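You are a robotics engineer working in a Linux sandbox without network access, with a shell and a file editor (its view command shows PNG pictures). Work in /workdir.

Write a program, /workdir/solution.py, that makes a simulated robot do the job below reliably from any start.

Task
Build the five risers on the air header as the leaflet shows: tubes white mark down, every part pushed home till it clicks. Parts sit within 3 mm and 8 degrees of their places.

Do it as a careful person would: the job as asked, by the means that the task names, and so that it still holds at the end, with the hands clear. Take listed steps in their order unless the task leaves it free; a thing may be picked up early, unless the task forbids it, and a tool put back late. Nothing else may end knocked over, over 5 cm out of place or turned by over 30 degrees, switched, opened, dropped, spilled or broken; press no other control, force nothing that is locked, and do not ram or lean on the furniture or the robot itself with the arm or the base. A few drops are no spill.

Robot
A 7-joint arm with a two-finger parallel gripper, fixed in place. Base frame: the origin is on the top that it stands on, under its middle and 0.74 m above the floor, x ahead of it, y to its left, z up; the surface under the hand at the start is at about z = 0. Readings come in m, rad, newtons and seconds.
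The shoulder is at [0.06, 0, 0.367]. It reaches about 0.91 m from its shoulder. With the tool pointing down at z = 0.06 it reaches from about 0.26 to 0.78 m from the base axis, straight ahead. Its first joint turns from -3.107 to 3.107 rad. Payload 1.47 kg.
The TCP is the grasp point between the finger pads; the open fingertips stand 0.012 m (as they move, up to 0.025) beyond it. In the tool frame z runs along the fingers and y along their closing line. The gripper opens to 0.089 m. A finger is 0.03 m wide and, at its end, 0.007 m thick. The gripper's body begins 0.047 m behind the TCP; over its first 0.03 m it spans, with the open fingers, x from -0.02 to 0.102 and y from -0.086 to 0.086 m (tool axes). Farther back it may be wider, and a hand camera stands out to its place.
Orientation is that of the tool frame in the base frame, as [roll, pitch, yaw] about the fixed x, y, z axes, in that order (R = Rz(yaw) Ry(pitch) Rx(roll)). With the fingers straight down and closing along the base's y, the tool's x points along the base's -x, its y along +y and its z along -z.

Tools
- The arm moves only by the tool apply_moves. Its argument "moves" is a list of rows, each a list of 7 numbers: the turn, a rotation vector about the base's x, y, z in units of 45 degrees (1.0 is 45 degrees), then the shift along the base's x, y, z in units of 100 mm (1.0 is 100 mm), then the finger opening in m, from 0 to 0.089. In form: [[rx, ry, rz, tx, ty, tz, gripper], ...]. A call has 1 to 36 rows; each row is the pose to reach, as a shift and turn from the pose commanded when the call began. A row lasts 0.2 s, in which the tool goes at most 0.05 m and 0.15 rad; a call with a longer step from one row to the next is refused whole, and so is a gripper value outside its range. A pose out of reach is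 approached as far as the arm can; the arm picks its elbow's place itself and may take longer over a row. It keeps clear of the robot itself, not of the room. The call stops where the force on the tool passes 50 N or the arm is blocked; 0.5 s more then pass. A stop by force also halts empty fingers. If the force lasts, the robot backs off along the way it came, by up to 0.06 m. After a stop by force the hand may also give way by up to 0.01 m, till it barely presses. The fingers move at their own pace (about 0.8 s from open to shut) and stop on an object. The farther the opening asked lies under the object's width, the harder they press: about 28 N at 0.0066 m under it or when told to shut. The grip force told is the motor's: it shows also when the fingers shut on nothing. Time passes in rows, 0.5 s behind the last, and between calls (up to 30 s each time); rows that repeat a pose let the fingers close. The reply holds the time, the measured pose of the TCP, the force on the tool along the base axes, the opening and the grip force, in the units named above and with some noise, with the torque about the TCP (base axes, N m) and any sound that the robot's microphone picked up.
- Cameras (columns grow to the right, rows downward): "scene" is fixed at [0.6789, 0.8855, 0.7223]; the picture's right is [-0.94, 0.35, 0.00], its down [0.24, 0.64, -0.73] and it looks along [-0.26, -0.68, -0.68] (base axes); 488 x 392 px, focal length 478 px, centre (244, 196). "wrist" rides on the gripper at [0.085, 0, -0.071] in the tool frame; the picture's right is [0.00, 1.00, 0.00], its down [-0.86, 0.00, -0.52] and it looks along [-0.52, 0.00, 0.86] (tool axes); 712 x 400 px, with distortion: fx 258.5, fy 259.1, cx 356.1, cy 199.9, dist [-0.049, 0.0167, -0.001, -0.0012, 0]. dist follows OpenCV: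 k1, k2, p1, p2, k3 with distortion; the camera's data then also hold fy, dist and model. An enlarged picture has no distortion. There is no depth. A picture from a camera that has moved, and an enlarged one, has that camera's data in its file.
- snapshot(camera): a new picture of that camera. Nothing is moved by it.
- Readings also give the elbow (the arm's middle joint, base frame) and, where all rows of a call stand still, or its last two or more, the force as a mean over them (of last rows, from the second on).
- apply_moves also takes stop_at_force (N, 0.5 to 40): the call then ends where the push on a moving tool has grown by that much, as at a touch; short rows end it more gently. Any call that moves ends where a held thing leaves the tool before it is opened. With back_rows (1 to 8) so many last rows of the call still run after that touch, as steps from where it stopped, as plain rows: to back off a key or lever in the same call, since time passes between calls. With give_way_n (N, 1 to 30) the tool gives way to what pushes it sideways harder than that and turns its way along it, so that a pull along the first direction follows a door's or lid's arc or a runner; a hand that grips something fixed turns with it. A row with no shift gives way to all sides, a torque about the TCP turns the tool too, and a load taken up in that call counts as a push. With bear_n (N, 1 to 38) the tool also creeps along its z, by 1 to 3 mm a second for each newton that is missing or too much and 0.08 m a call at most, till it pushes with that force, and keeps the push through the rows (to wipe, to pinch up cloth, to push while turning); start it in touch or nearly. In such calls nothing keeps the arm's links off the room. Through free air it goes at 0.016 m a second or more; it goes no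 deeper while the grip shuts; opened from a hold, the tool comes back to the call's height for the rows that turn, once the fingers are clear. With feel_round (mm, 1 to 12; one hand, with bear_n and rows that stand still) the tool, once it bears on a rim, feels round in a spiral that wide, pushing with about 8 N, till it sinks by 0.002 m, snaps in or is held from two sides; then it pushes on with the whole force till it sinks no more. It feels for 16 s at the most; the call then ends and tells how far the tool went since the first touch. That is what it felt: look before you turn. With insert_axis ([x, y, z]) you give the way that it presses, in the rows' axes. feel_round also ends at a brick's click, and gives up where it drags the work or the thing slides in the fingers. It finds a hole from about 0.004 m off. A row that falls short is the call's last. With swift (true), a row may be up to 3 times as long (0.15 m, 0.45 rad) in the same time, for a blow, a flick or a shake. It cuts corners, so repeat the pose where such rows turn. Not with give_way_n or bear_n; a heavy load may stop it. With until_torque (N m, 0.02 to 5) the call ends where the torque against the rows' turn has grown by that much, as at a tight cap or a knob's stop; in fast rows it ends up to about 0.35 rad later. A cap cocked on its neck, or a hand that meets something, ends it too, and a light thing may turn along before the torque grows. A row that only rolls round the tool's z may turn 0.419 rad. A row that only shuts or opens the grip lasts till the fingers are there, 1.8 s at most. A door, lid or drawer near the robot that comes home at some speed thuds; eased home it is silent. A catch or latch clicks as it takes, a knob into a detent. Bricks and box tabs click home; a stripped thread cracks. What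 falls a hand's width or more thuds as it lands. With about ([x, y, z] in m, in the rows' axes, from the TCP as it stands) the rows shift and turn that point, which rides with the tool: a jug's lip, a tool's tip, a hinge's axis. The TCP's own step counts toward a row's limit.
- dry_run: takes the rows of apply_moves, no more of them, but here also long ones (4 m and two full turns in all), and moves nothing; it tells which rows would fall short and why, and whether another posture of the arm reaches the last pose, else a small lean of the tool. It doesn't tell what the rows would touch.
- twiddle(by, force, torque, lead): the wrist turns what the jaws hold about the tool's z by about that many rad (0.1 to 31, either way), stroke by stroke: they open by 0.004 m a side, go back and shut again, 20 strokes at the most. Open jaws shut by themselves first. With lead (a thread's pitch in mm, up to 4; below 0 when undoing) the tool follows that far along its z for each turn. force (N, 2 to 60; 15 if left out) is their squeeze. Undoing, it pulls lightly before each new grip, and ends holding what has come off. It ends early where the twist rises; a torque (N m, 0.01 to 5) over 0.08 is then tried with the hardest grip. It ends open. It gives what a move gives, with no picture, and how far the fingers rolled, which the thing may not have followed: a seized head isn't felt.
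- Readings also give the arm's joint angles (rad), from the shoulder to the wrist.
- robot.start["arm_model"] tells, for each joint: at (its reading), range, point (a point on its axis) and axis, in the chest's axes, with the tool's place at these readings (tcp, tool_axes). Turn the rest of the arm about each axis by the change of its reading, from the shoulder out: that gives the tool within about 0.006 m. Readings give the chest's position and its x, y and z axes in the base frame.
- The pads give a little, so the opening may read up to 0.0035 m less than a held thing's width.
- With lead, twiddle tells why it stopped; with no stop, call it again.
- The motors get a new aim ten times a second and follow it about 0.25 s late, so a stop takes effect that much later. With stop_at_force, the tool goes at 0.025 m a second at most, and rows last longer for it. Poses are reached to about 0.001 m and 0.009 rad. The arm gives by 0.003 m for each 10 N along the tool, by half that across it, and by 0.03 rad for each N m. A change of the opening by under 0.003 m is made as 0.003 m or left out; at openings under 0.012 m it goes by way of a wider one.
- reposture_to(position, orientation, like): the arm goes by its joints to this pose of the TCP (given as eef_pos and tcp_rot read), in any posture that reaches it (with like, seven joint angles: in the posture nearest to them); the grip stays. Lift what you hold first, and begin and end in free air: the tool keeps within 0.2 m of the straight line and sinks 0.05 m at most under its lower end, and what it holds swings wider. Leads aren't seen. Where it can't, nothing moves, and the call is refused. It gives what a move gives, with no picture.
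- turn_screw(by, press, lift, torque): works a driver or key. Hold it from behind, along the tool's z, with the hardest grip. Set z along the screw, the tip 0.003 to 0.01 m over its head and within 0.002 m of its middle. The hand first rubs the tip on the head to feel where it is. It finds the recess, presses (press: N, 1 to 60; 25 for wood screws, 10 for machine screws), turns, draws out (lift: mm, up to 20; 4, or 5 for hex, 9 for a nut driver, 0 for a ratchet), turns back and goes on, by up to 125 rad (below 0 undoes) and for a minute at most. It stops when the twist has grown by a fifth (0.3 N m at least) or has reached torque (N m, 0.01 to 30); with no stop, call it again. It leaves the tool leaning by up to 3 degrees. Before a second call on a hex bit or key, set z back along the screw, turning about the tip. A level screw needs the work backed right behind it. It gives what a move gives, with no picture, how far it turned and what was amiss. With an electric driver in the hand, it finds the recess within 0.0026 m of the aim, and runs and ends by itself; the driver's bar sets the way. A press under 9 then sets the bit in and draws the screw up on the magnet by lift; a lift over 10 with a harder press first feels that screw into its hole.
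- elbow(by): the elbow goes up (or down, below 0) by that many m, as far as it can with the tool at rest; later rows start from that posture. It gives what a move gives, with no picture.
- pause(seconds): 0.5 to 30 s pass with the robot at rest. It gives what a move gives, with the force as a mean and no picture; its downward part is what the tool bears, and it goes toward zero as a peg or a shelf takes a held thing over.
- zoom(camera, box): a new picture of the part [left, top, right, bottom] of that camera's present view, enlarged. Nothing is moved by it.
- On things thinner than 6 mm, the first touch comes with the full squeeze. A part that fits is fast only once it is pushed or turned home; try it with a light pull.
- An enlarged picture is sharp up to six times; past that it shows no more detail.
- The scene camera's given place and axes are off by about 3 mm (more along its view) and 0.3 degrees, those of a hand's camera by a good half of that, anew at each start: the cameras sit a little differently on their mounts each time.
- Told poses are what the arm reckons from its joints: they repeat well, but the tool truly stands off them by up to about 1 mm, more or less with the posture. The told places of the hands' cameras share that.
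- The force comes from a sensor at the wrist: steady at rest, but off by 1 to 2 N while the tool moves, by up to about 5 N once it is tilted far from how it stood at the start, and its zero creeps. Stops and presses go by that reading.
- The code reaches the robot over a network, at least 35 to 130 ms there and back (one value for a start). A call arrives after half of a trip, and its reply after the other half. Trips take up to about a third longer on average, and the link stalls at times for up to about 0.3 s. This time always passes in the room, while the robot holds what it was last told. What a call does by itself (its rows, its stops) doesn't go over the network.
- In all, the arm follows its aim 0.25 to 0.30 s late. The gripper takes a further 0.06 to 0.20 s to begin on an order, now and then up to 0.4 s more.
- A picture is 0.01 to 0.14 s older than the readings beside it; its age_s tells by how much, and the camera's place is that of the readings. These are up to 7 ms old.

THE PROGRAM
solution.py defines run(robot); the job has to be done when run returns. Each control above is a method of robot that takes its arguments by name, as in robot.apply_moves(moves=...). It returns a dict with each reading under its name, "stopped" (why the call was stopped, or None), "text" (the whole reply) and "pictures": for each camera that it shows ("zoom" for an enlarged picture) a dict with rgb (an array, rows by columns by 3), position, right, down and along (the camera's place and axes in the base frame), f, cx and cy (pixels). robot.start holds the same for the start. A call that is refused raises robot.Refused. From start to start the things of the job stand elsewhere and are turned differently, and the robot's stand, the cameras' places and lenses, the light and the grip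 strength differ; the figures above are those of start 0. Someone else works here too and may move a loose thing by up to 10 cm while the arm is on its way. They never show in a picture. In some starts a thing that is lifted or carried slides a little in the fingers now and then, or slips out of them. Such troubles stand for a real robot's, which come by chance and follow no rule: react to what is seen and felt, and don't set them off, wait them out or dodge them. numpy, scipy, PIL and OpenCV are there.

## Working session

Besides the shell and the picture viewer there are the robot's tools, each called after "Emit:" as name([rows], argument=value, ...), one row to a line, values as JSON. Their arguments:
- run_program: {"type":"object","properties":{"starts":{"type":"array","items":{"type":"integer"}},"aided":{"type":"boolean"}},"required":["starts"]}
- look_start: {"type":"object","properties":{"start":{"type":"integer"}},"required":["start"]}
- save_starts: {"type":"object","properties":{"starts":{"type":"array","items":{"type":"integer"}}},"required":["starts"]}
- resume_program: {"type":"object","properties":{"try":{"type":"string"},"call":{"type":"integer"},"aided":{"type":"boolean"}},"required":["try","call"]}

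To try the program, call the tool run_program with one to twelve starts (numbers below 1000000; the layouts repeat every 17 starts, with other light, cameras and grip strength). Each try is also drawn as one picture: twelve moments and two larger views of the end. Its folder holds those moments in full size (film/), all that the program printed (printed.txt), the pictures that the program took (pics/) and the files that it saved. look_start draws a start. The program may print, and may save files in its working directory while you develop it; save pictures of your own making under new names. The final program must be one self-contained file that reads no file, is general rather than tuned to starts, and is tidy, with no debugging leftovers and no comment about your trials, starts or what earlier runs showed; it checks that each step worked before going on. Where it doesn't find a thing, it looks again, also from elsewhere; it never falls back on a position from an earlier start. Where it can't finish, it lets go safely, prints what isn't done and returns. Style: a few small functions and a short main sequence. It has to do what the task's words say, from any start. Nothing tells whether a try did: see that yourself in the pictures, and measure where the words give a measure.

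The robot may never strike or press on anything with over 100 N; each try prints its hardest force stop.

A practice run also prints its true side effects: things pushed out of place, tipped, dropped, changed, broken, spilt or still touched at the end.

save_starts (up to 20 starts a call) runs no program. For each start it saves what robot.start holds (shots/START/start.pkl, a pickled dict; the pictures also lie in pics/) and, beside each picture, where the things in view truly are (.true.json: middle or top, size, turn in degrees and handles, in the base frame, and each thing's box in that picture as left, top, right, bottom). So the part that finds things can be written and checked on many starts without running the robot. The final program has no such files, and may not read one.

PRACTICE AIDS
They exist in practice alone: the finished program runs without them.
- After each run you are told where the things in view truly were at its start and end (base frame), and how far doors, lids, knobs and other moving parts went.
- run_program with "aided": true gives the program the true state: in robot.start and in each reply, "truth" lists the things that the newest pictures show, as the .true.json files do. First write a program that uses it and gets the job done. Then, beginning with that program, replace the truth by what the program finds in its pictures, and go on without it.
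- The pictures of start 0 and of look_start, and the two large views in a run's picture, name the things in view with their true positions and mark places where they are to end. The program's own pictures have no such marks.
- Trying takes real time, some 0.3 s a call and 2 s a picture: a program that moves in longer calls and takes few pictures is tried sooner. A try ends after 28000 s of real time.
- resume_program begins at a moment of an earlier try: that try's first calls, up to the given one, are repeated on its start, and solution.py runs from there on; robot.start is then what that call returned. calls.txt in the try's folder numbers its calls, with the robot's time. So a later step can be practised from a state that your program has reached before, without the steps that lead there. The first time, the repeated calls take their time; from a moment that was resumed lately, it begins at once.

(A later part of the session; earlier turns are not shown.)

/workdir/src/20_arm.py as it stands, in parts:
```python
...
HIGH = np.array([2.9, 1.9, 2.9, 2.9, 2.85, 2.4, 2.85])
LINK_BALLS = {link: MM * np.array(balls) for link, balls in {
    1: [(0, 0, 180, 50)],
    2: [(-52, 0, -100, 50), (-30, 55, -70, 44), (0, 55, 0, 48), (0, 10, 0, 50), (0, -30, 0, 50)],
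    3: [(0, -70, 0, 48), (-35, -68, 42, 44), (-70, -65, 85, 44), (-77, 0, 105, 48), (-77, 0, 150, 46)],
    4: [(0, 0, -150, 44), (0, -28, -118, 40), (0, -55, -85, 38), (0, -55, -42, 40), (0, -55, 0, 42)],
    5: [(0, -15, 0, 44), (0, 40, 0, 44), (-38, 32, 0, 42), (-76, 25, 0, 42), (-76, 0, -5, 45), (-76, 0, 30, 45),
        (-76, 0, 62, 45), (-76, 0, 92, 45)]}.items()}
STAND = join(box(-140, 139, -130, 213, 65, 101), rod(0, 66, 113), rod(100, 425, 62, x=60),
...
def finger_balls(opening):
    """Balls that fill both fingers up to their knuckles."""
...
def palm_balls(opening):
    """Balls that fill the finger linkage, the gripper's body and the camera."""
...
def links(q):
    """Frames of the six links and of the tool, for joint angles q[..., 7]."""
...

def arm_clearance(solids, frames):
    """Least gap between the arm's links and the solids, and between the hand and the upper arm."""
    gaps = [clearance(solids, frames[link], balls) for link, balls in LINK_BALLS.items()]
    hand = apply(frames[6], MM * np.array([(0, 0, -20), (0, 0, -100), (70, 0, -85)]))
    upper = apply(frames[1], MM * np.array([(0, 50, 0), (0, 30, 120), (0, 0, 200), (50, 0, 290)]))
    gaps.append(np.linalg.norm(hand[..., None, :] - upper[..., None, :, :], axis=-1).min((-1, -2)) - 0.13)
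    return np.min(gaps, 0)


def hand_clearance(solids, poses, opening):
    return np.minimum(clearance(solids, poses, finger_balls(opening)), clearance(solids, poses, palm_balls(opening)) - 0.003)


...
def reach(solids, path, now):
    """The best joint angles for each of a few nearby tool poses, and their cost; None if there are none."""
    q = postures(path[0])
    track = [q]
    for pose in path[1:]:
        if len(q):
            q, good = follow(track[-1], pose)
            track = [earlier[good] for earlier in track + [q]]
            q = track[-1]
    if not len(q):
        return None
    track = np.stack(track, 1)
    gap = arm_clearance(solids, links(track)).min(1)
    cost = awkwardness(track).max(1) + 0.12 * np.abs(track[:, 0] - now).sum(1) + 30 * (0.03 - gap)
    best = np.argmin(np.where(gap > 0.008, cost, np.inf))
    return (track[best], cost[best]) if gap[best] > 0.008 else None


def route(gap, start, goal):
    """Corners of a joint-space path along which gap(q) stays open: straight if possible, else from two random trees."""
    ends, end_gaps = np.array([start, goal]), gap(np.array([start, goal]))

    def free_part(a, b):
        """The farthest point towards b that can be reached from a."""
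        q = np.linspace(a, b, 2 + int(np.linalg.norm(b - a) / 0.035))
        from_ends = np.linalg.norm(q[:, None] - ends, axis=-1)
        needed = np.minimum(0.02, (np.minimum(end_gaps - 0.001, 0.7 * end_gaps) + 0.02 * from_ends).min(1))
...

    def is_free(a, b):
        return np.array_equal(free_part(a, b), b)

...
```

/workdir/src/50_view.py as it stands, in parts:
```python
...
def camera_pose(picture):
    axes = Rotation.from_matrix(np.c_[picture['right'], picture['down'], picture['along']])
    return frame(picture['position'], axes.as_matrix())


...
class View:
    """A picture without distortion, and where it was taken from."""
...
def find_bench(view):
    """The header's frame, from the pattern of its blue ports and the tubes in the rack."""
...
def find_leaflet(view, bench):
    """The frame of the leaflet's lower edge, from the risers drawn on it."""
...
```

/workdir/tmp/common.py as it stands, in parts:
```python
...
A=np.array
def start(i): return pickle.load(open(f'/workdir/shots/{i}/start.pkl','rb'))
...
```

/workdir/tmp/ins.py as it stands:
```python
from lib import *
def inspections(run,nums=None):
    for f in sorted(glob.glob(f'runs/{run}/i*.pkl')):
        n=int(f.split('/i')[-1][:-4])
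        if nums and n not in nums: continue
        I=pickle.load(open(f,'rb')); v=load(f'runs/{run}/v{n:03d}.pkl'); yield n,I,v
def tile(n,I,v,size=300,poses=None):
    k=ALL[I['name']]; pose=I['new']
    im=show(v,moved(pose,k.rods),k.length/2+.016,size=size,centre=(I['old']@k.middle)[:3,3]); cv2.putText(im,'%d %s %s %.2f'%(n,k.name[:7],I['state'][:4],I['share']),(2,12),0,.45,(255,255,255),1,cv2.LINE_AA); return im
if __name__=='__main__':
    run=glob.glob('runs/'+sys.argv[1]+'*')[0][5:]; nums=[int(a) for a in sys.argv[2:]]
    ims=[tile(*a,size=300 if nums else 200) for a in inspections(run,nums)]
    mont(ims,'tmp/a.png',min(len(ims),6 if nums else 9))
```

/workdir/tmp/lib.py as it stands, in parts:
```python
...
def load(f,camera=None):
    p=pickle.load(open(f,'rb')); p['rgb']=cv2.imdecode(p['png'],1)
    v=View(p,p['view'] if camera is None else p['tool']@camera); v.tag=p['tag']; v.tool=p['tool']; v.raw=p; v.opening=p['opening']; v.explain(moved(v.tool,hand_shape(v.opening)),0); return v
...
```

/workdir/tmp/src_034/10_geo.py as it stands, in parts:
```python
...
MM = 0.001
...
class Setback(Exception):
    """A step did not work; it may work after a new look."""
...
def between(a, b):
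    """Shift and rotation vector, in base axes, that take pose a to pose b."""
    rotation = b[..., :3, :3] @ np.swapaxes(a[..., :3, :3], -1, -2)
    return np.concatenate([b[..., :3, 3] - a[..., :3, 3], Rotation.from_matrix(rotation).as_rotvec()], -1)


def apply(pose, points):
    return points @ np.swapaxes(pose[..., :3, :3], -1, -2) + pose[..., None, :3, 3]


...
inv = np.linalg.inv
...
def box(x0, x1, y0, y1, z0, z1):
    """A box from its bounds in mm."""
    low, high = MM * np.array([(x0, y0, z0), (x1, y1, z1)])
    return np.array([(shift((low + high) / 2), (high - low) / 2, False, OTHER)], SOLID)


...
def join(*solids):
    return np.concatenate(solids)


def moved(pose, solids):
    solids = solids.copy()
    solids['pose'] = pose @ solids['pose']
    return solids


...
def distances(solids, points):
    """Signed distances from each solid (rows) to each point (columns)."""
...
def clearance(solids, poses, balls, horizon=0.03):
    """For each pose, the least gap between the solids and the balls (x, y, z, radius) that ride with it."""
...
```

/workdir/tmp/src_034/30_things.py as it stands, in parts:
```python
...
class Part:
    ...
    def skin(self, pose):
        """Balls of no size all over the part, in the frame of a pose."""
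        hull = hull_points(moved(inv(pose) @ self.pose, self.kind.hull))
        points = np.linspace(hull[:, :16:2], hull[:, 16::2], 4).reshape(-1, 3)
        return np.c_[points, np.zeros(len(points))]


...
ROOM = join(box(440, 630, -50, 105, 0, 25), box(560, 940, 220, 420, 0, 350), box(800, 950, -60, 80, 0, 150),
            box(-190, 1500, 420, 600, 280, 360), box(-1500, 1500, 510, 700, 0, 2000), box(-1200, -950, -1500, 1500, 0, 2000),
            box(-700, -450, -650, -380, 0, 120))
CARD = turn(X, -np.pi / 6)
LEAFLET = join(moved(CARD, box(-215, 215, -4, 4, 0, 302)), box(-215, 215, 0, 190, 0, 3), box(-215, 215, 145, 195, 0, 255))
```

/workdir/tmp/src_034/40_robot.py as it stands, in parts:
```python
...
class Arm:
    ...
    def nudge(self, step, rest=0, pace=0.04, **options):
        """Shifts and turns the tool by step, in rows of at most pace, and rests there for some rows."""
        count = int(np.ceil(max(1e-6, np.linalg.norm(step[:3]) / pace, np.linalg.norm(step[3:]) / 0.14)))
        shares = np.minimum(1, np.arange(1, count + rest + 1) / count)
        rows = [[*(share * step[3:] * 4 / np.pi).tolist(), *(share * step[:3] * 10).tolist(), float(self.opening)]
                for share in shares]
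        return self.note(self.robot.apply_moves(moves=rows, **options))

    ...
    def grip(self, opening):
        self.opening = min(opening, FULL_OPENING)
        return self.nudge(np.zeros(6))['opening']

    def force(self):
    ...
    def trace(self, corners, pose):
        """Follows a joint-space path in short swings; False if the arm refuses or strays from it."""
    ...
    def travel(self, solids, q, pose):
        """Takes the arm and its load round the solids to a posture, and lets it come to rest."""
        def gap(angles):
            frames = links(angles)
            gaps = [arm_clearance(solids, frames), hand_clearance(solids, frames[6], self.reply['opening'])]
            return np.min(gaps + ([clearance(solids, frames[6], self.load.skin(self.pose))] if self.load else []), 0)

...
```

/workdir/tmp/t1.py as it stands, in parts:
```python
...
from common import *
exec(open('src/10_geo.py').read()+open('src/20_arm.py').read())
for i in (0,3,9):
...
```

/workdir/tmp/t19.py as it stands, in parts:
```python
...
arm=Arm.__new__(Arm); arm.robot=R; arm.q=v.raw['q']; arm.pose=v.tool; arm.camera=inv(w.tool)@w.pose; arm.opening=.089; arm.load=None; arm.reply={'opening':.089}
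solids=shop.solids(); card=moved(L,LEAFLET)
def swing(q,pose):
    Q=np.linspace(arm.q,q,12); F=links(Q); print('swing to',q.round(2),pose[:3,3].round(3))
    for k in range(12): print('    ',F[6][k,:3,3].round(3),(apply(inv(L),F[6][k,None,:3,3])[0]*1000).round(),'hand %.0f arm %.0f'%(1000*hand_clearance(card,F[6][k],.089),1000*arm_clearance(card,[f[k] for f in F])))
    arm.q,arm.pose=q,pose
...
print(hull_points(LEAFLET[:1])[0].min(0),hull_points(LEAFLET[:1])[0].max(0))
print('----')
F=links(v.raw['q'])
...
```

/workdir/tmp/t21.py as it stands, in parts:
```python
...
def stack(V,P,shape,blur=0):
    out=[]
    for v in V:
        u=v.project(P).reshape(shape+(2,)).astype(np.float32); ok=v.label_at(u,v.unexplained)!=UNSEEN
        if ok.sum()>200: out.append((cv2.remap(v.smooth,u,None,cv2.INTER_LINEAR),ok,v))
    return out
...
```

```bash
cd /workdir && cat > tmp/t24.py <<'E'
from lib import *
import os
def f(r): return '%s %5.1f'%((r[:2,3]*1000).round(),np.degrees(np.arctan2(r[1,0],r[0,0])))
R={}
for n in sorted(map(int,os.listdir('shots'))):
    st=start(n); p=st['pictures']['scene']; R.setdefault(n%17,[]).append((n,View(p,camera_pose(p)),A(st['joint angles'])))
for d in sorted(glob.glob('runs/03[45]*')):
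    n=int(d.split('start')[1]); v=load(d+'/v000.pkl'); R[n%17].append((n,v,v.raw['q']))
for i in range(17):
    o='%2d'%i
    for n,v,q in R[i]:
        B,s=find_bench(v); L,sc=find_leaflet(v,B); F=links(q); g=hand_clearance(moved(L,LEAFLET),F[6],.089); g2=hand_clearance(moved(B,ROOM),F[6],.089)
        o+=' | %d %s %.2f/%.2f'%(n,f(inv(B)@L),s,sc)+(' NEAR %.0f %.0f'%(g*1e3,g2*1e3) if min(g,g2)<.02 else '')
    print(o)
E
python tmp/t24.py
```

```text
 0 | 0 [ 81. 244.]   0.1 1.00/0.97 | 1003 [ 86. 251.]  -0.8 1.00/0.82 | 17 [ 83. 247.]  -0.1 0.95/0.87
 1 | 1 [ 42. 267.]   2.8 1.00/0.87 | 1004 [ 39. 264.]   2.8 1.00/0.85
 2 | 2 [  1. 230.]   8.0 1.00/0.97
 3 | 3 [-96. 272.]   4.2 1.00/0.97 | 1006 [-97. 273.]   4.5 1.00/0.97 | 1023 [-95. 273.]   3.4 1.00/0.69 | 1040 [-97. 277.]   4.3 0.97/0.92 | 20 [-97. 279.]   4.9 1.00/0.92
 4 | 4 [ -4. 219.]  -3.0 1.00/0.82 | 1007 [ -0. 223.]  -3.6 0.95/0.82 | 1024 [ -6. 215.]  -2.9 0.92/0.87 | 1041 [ -3. 220.]  -3.7 1.00/0.97 | 4 [ -4. 220.]  -3.3 1.00/0.82
 5 | 5 [ -9. 260.]   1.5 1.00/0.90 | 22 [ -6. 264.]   1.3 1.00/0.87
 6 | 6 [-107.  168.]  -0.1 1.00/0.82 | 1043 [-104.  166.]   0.6 1.00/0.90 | 23 [-106.  166.]   1.0 1.00/0.90 NEAR 10 -27
 7 | 7 [-96. 253.]  10.6 1.00/0.97 | 1010 [-93. 255.]  10.3 1.00/0.85 | 1027 [-97. 258.]  11.0 1.00/0.92 | 1044 [-94. 252.]  11.4 0.97/0.74
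 8 | 8 [ 23. 258.]  -4.0 1.00/0.87 | 1011 [ 23. 255.]  -4.3 1.00/0.97
 9 | 9 [-71. 240.]   7.7 1.00/0.97 | 26 [-71. 238.]   8.1 1.00/0.97
10 | 10 [-104.  257.]  -8.3 0.89/0.79 | 1013 [-103.  253.]  -8.4 1.00/0.87 | 1030 [-104.  244.]  -8.5 0.87/0.95 | 1047 [-103.  246.]  -8.5 1.00/0.97
11 | 11 [-30. 263.]   5.4 0.97/0.82 | 1014 [-29. 269.]   5.4 1.00/0.90 | 1031 [-26. 261.]   5.3 0.97/0.97 NEAR 27 -13
12 | 12 [-114.  132.]  13.1 0.95/0.97 | 1015 [-111.  141.]  13.0 1.00/0.87 | 1032 [-110.  142.]  13.2 1.00/0.92
13 | 13 [138. 217.]   9.1 1.00/0.95 | 30 [138. 216.]   8.5 1.00/0.79
14 | 14 [ 25. 259.]   4.8 1.00/0.97
15 | 15 [ 41. 275.]   2.7 1.00/0.87
16 | 16 [-19. 273.]  -5.6 0.97/0.95 | 16 [-18. 273.]  -5.5 0.97/0.95
```

```bash
cd /workdir && python - <<'E'
p='src/20_arm.py'; s=open(p).read()
a=s.index("def arm_clearance("); b=s.index("def hand_clearance(")
s=s[:a]+'''def self_clearance(frames):
    """Least gap between the hand and the upper arm."""
    hand = apply(frames[6], MM * np.array([(0, 0, -20), (0, 0, -100), (70, 0, -85)]))
    upper = apply(frames[1], MM * np.array([(0, 50, 0), (0, 30, 120), (0, 0, 200), (50, 0, 290)]))
    return np.linalg.norm(hand[..., None, :] - upper[..., None, :, :], axis=-1).min((-1, -2)) - 0.13


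def arm_clearance(solids, frames, shape=LINK_BALLS):
    """Least gap between the solids and the balls that ride with each link."""
    return np.min([clearance(solids, frames[link], balls) for link, balls in shape], 0)


'''+s[b:]
s=s.replace("LINK_BALLS = {link: MM * np.array(balls) for link, balls in {","LINK_BALLS = [(link, MM * np.array(balls)) for link, balls in {").replace("(-76, 0, 92, 45)]}.items()}","(-76, 0, 92, 45)]}.items()]")
s=s.replace("    gap = arm_clearance(solids, links(track)).min(1)\n","    gap = np.minimum(arm_clearance(solids, links(track)), self_clearance(links(track))).clip(max=0.03).min(1)\n")
a=s.index("def route("); b=s.index("    def is_free(")
s=s[:a]+'''def gap_gauge(solids, shape, ends):
    """A function of joint angles that gives the gaps to groups of solids, sorted by how near they are at a path's ends."""
    nearest = np.min([(distances(solids, apply(links(q)[link], balls[:, :3])) - balls[:, 3]).min(1)
                      for q in ends for link, balls in shape], 0)
    ranks = np.digitize(nearest, (-0.004, 0.002, 0.01, 0.025))

    def gaps(q):
        frames = links(q)
        return np.stack([self_clearance(frames)] + [arm_clearance(solids[ranks == rank], frames, shape) for rank in set(ranks)], -1)

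    return gaps


def route(solids, shape, start, goal):
    """Corners of a joint-space path that keeps clear of the solids: straight if possible, else from two random trees."""
    ends = np.array([start, goal])
    gaps = gap_gauge(solids, shape, ends)
    least = np.minimum(gaps(ends) - 0.001, 0.7 * gaps(ends))

    def free_part(a, b):
        """The farthest point towards b that can be reached from a; a gap that is narrow at an end must widen from there."""
        q = np.linspace(a, b, 2 + int(np.linalg.norm(b - a) / 0.035))
        from_ends = np.linalg.norm(q[:, None] - ends, axis=-1, keepdims=True)
        needed = np.minimum(0.02, (least + from_ends * np.maximum(0.02, -5 * least)).min(1))
        for i in range(0, len(q), 24):
            blocked = np.flatnonzero((gaps(q[i:i + 24]) < needed[i:i + 24]).any(1))
            if len(blocked):
                return q[max(0, i + blocked[0] - 3)]
        return b

'''+s[b:]
open(p,'w').write(s)
p='src/40_robot.py'; s=open(p).read()
a=s.index("        def gap(angles):"); b=s.index("                return self.nudge(np.zeros(6))\n        raise Setback('the arm would")
s=s[:a]+'''        opening = self.reply['opening']
        shape = LINK_BALLS + [(6, finger_balls(opening)), (6, palm_balls(opening) + (0, 0, 0, 0.003))]
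        shape += [(6, self.load.skin(self.pose))] if self.load else []
        for _ in range(4):
            if self.trace(route(solids, shape, self.q, q), pose) or np.abs(between(self.pose, pose)).max() < 0.004:
'''+s[b:]
open(p,'w').write(s)
p='src/30_things.py'; s=open(p).read()
s=s.replace("LEAFLET = join(moved(CARD, box(-215, 215, -4, 4, 0, 302)), box(-215, 215, 0, 190, 0, 3), box(-215, 215, 145, 195, 0, 255))",
"LEAFLET = join(moved(CARD, box(-218, 218, -6, 10, 0, 314)), box(-218, 218, 0, 200, 0, 4), box(-218, 218, 150, 205, 0, 265))")
open(p,'w').write(s)
E
sed -i "s/^print('----')/sys.exit()/" tmp/t19.py; sed -i 's/np.linspace(arm.q,q,12)/np.linspace(arm.q,q,5)/; s/for k in range(12)/for k in range(5)/' tmp/t19.py; python tmp/t19.py; python tmp/sum.py 035_start30 | head -40
```

```text
swing to [-0.46 -0.18 -0.25  1.95 -0.17  1.54  2.85] [ 0.324 -0.283  0.414]
     [ 0.496 -0.197  0.277] [108. 210. 277.] hand -2 arm 30
     [ 0.461 -0.225  0.311] [103. 165. 311.] hand 27 arm 30
     [ 0.42  -0.25   0.346] [ 91. 119. 346.] hand 27 arm 30
     [ 0.374 -0.269  0.381] [ 72.  73. 381.] hand 27 arm 30
     [ 0.324 -0.283  0.414] [ 45.  28. 414.] hand 27 arm 30
swing to [-0.78 -0.01 -0.05  2.1  -0.49  1.18  2.41] [ 0.286 -0.39   0.326]
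     [ 0.324 -0.283  0.414] [ 45.  28. 414.] hand 27 arm 30
     [ 0.315 -0.313  0.392] [ 61.   1. 392.] hand 27 arm 30
     [ 0.306 -0.342  0.37 ] [ 74. -26. 370.] hand 27 arm 30
     [ 0.296 -0.368  0.348] [ 85. -52. 348.] hand 27 arm 30
     [ 0.286 -0.39   0.326] [ 93. -75. 326.] hand 27 arm 30
swing to [-1.11  0.15  0.14  2.25 -0.8   0.82  1.97] [ 0.254 -0.439  0.225]
     [ 0.286 -0.39   0.326] [ 93. -75. 326.] hand 27 arm 30
     [ 0.276 -0.409  0.302] [100. -95. 302.] hand 27 arm 30
     [ 0.268 -0.423  0.278] [ 104. -111.  278.] hand 27 arm 30
     [ 0.26  -0.433  0.252] [ 106. -124.  252.] hand 27 arm 30
     [ 0.254 -0.439  0.225] [ 105. -132.  225.] hand 27 arm 30
hit [-0.836  0.11   0.045  2.189 -0.56   0.878  2.19 ] [131. -36. 249.] 0.027
[-0.218 -0.005 -0.005] [0.218 0.166 0.275]
##### runs/035_start30
  40  43 search
  96  75   move aside ['white valve', 'coupler']
 139  92   move aside ['coupler']
 176 109   look v045 resting coupler [ 0.5 -1.3 -3.3][-0.3  0.   0.3] share 0.45
 434 301 == P5 white valve
 455 315   look v071 held white valve [-0.7  0.  -0. ][ 0.   0.9 -0.1] share 0.27
 485 319   in FELT [-1.3  2.4 -2.7] F [-1.9, -5.8, 9.9]
 494 328   look v074 seated white valve [-0.5  0.4 -0.6][ -0.9  -0.6 114.9] share 0.47
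 503 334   look v075 seated white valve [-0.2 -0.2 -0.3][   0.6    0.1 -129.3] share 0.47
 580 389 == P2 red valve
 581 389   move aside ['red valve', 'red valve']
 620 410   look v083 resting red valve [ 7.5  8.1 -2. ][-18.2  29.9   0.9] share 0.36
 620 410 == P2 red valve
 647 430   look v086 fast long tube [0. 0. 0.][-0.  0.  0.] share 0.20
 683 457 == P4 red valve
 684 457   move aside ['red valve']
 726 475   look v091 resting red valve [-3.1  9.8 -6. ][-40.2  -0.7   0.5] share 0.58
 726 475 == P4 red valve
 752 496   look v093 held red valve [3.3 0.  3.1][-0.1 -1.3  0.1] share 0.22
 761 502   look v095 seated red valve [ 0.3  0.5 -0.1][ -0.2   0.  -15.3] share 0.44
1022 689 == P5 silencer
1045 706   look v119 held silencer [-0.8 -0.   0.2][ 0.  -0.6 -0.1] share 0.25
1173 797 == P2 dust plug
1193 814   look v131 held dust plug [ 0.5 -0.  -1.3][ -0.  -11.8   0. ] share 0.50
1213 830 == P4 dust plug
1213 830   move aside ['dust plug']
1237 847   look v135 resting dust plug [ 0.9 -9.4 -0.3][ 0.1 -0.   2.2] share 0.41
1237 847 == P4 dust plug
1242 853   look v136 resting dust plug [5.3 7.4 0.2][ 0.2 -0.1  5.5] share 0.62
1259 867   look v137 held dust plug [ 0.9 -0.   1.6][ 0.  -1.1 -0. ] share 0.29
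1267 873   look v139 seated dust plug [0.6 0.2 1.5][-0.   0.1 -0. ] share 0.29
1287 889   pressed from z 277.1 peak 42 NO CLICK
1288 890 SETBACK in add_part the dust plug does not click this way round
1288 890 == P4 dust plug
1292 895   look v140 resting dust plug [-0.4  4.6 -0. ][-0. -0.  0.] share 0.41
1327 922   pressed from z 275.5 peak 42 NO CLICK
1328 923 SETBACK in add_part the dust plug does not click this way round
1328 923 == P4 dust plug
1364 952   pressed from z 275.2 peak 42 NO CLICK
```

```bash
cd /workdir && sed -n '/^1213 830 ==/,/^1328/p' runs/035_start30/log.txt | cut -c1-190 | grep -v bear_down; python tmp/ins.py 035_start30 131 134 135 136 137 139 140 141 142 71 74 75 83 86 91 93 95 119
```

```text
1213 830 == P4 dust plug
1213 830   move aside ['dust plug']
1214 830   go for dust plug at [254.4  96.6   9.5] b120 sk-0 t60 r0 cost 6.4 jaws [17.4 27.4]
1218 835   look v134 resting dust plug [ 0.1 -0.5  0. ][-0.1  0.   0. ] share 0.57
1220 836     take_hold t=1360 [262.2 108.   28.1] F [0.1, 0.5, -0.2] T [-0.06, -0.02, 0.03] o 0.0267 
1221 837     take_hold t=1361 [262.2 107.9  27.8] F [0.07, 0.5, -0.24] T [-0.06, -0.02, 0.03] o 0.018 
1221 837   held, opening 0.018
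1234 844     lay_down t=1377 [407.3 344.4  31.4] F [0.0, 0.4, 0.5] T [-0.12, 0.04, 0.0] o 0.018 
1235 845     let_go t=1378 [407.3 344.4  31.5] F [0.03, 0.35, 0.46] T [-0.11, 0.03, 0.0] o 0.0267 
1237 846     let_go t=1381 [392.7 318.1  83.5] F [0.0, 0.4, 0.6] T [-0.12, 0.04, 0.0] o 0.0267 
1237 847   look v135 resting dust plug [ 0.9 -9.4 -0.3][ 0.1 -0.   2.2] share 0.41
1237 847 == P4 dust plug
1238 847   go for dust plug at [417.4 351.   17.2] b75 sk0 t15 r0 cost 5.0 jaws [17.4 27.4]
1242 853   look v136 resting dust plug [5.3 7.4 0.2][ 0.2 -0.1  5.5] share 0.62
1243 854     take_hold t=1389 [435.9 391.6  91.2] F [0.3, 0.4, 0.5] T [-0.06, 0.01, 0.0] o 0.0267 
1245 855     take_hold t=1392 [430.  377.3  31.7] F [0.0, 0.4, 0.1] T [-0.09, -0.01, 0.01] o 0.0267 
1245 856     take_hold t=1393 [430.2 377.2  31.9] F [0.16, 0.41, 0.16] T [-0.08, 0.02, 0.0] o 0.017 
1245 856   held, opening 0.017
1259 867   look v137 held dust plug [ 0.9 -0.   1.6][ 0.  -1.1 -0. ] share 0.29
1260 868   look v138 fast coupler [ 0.5  1.4 -0.4][-0.  0.  0.] share 0.53
1262 869     insert t=1412 [445.3 193.2 269.8] F [0.2, 0.1, -0.3] T [-0.04, -0.03, 0.01] o 0.017 
1263 870     insert t=1414 [445.5 192.8 261.1] F [0.0, 0.1, 3.0] T [-0.14, -0.03, 0.01] o 0.017 
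1263 870   in direct [ 0.3 -0.2  1.6] F [0.0, 0.1, 3.0]
1265 871     let_go t=1415 [444.4 193.3 260.2] F [0.27, 0.21, 0.5] T [-0.07, -0.01, -0.05] o 0.0273 
1266 872     let_go t=1418 [444.7 251.1 275.8] F [0.3, 0.2, -0.3] T [-0.05, -0.03, -0.01] o 0.0273 
1267 873   look v139 seated dust plug [0.6 0.2 1.5][-0.   0.1 -0. ] share 0.29
1274 880     press t=1431 [445.3 176.6 277.1] F [0.6, 0.0, 1.4] T [-0.03, 0.05, 0.01] o 0.0 ["stopped in row 24: the force on the tool changed by as much as was asked; the commanded pose now
1287 889   pressed from z 277.1 peak 42 NO CLICK
1288 890 SETBACK in add_part the dust plug does not click this way round
1288 890 == P4 dust plug
1289 890   go for dust plug at [445.4 176.5 237.4] b0 sk0 t0 r-0 cost 1.5 jaws [17.4 27.4]
1292 895   look v140 resting dust plug [-0.4  4.6 -0. ][-0. -0.  0.] share 0.41
1293 896     take_hold t=1451 [446.5 182.7 324.6] F [0.3, 0.0, 0.4] T [-0.03, 0.03, 0.0] o 0.0267 
1294 897     take_hold t=1454 [447.3 182.  264. ] F [0.3, 0.2, 0.5] T [-0.05, 0.03, 0.01] o 0.0267 
1295 898     take_hold t=1456 [447.3 182.1 264.2] F [0.1, 0.3, 0.52] T [-0.08, 0.01, 0.01] o 0.0211 
1295 898   held, opening 0.0211
1300 902   look v141 held dust plug [ 0.4 -0.1 -0.4][-0.   0.1  0. ] share 0.40
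1301 903   look v142 fast coupler [ 0.1  0.2 -0. ][ 0.  0. -0.] share 0.37
1303 904     insert t=1463 [446.6 177.  274.1] F [0.2, 0.1, 0.2] T [-0.04, 0.02, 0.0] o 0.0211 
1305 905     insert t=1465 [446.4 178.  265.8] F [0.2, -0.1, 0.6] T [-0.02, -0.02, 0.0] o 0.0211 ["stopped in row 6: the force on the tool changed by as much as was asked; the commanded pose
1305 905   in direct [-0.3  0.5  2. ] F [0.2, -0.1, 0.6]
1306 906     let_go t=1466 [446.3 178.  265.8] F [0.03, 0.0, 0.34] T [-0.02, -0.01, 0.0] o 0.0276 
1308 907     let_go t=1469 [446.7 177.3 325.7] F [0.0, 0.2, 0.0] T [-0.05, 0.0, 0.0] o 0.0276 
1308 908   look v143 seated dust plug [-1.1  1.2  0.4][-0. -0. -0.] share 0.41
1314 913     press t=1479 [445.3 176.7 275.5] F [0.1, 0.3, 1.3] T [-0.06, 0.0, 0.0] o 0.0 ["stopped in row 25: the force on the tool changed by as much as was asked; the commanded pose now l
1327 922   pressed from z 275.5 peak 42 NO CLICK
1328 923 SETBACK in add_part the dust plug does not click this way round
```

View /workdir/tmp/a.png

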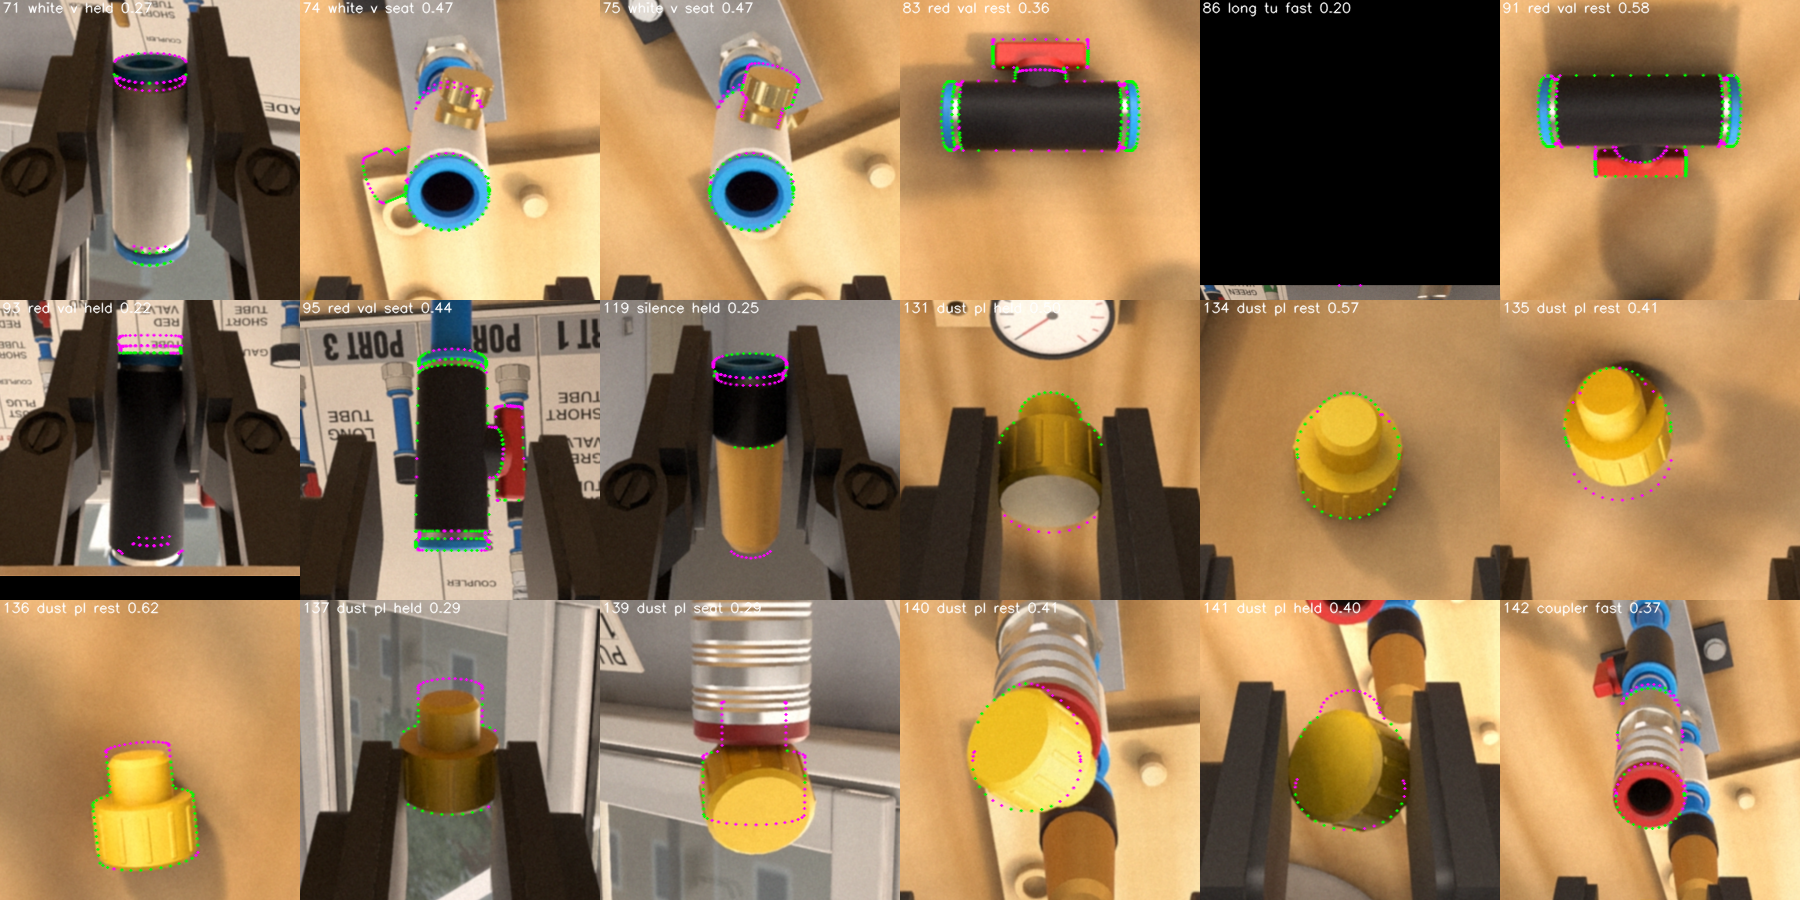

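```bash
cd /workdir && wc -l src/*.py dev/hook.py && python tmp/sum.py 035_start26 | head -120
```

```text
  156 src/10_geo.py
  211 src/20_arm.py
  112 src/30_things.py
  122 src/40_robot.py
  110 src/50_view.py
  135 src/55_fit.py
  167 src/58_find.py
  161 src/60_plan.py
  198 src/65_shop.py
  285 src/70_job.py
   94 dev/hook.py
 1751 total
##### runs/035_start26
  39  41 search
 100  76   move aside ['silencer', 'coupler']
 123  87 SETBACK in move_aside the silencer could not be gripped
 124  87   move aside ['coupler', 'silencer']
 155 103   move aside ['silencer']
 182 118 == P5 short tube
 213 146 SETBACK in add_part the arm would not take the way planned
 213 146 == P5 short tube
 216 151 SETBACK in add_part the arm would not take the way planned
 216 151 == P5 short tube
 219 156 SETBACK in add_part the arm would not take the way planned
 219 156 == P5 short tube
 222 161 SETBACK in add_part the arm would not take the way planned
 222 161 == P5 short tube
 226 166 SETBACK in add_part the arm would not take the way planned
 266 199 == P4 long tube
 271 204   look v056 racked long tube [4.3 1.  0.4][0.1 0.  0. ] share 0.77
 311 219   in FELT [-1.6 -2.1 -3.8] F [2.8, 2.3, 6.8]
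 373 268 == P2 long tube
 376 273   look v064 racked long tube [3.3 0.4 0.2][ 0.1 -0.   0. ] share 0.74
 541 396 == P5 white valve
 551 406   look v076 resting white valve [-3.7 -4.2  0. ][-0.  -0.  -2.9] share 0.08
 551 406 SETBACK in add_part the white valve is not where it was thought to be
 551 406 search ['white valve']
 558 413   found white valve [398 -78  10] t90
 558 413 == P5 white valve
 567 420     add_part t=599 [436.4 -64.9  54.1] F [0.7, 0.0, 0.8] T [0.08, 0.03, 0.02] o 0.0 ['stopped in row 6: the held thing left the tool; the commanded pose is now the measured one']
 567 420 SETBACK in add_part the part slipped out of the fingers
 567 420 search ['white valve']
 574 428   found white valve [403 -75  10] t90
 707 530 == P2 red valve
 742 556   in FELT [ 0.6 -2.1 -2.3] F [-2.0, -1.1, 3.7]
 776 584 == P5 short tube
 780 589   look v104 racked short tube [4.  0.5 0.5][0.1 0.  0. ] share 0.76
 814 616 == P1 short tube
 820 623   look v108 racked short tube [3.6 0.6 0.4][ 0.1 -0.   0. ] share 0.73
 898 683 == P4 short tube
 903 689   look v116 racked short tube [ 3.7 -0.1  0.4][ 0.1 -0.   0. ] share 0.77
 936 715 == P2 short tube
 943 722   look v120 racked short tube [3.6 0.8 0.4][0.1 0.  0. ] share 0.78
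1073 814 == P2 coupler
1074 814   move aside ['coupler']
1167 869 == P4 dust plug
1277 917 SETBACK in add_part the dust plug does not go in
1277 917 == P4 dust plug
1282 923   look v146 resting dust plug [ 1.9 -4.7  0. ][-0.   0.2 -0. ] share 0.65
1377 960 SETBACK in add_part the dust plug does not go in
1377 960 == P4 dust plug
1386 971   look v154 resting dust plug [-2.9  4.  -0.2][-0.1 -0.1  0. ] share 0.63
1498 1013 SETBACK in add_part the dust plug does not go in
1594 1053 SETBACK in add_part the dust plug does not go in
1601 1060     add_part t=1750 [275.1  60.7  61.6] F [0.1, -1.2, 0.6] T [0.23, -0.04, -0.05] o 0.0 ['stopped in row 3: the held thing left the tool; the commanded pose is now the measured one']
1601 1060 SETBACK in add_part the part slipped out of the fingers
1611 1073   found dust plug [279  29  19] t90
1626 1085   look v176 held dust plug [ 0.2 -0.   0.9][-0.  -0.7  0. ] share 0.28
1674 1123   look v182 seated dust plug [ 0.3 -0.2 -0.4][0. 0. 0.] share 0.11
1674 1123 SETBACK in add_part the dust plug is not where it was thought to be
1679 1131   sight v184 berth seated dust plug [445.  177.4 235.9] share 0.38
1695 1143 END [0, 0, 0, 0, 0] sim 1865
felt 3 tracefail 25 peaks 14 30
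```

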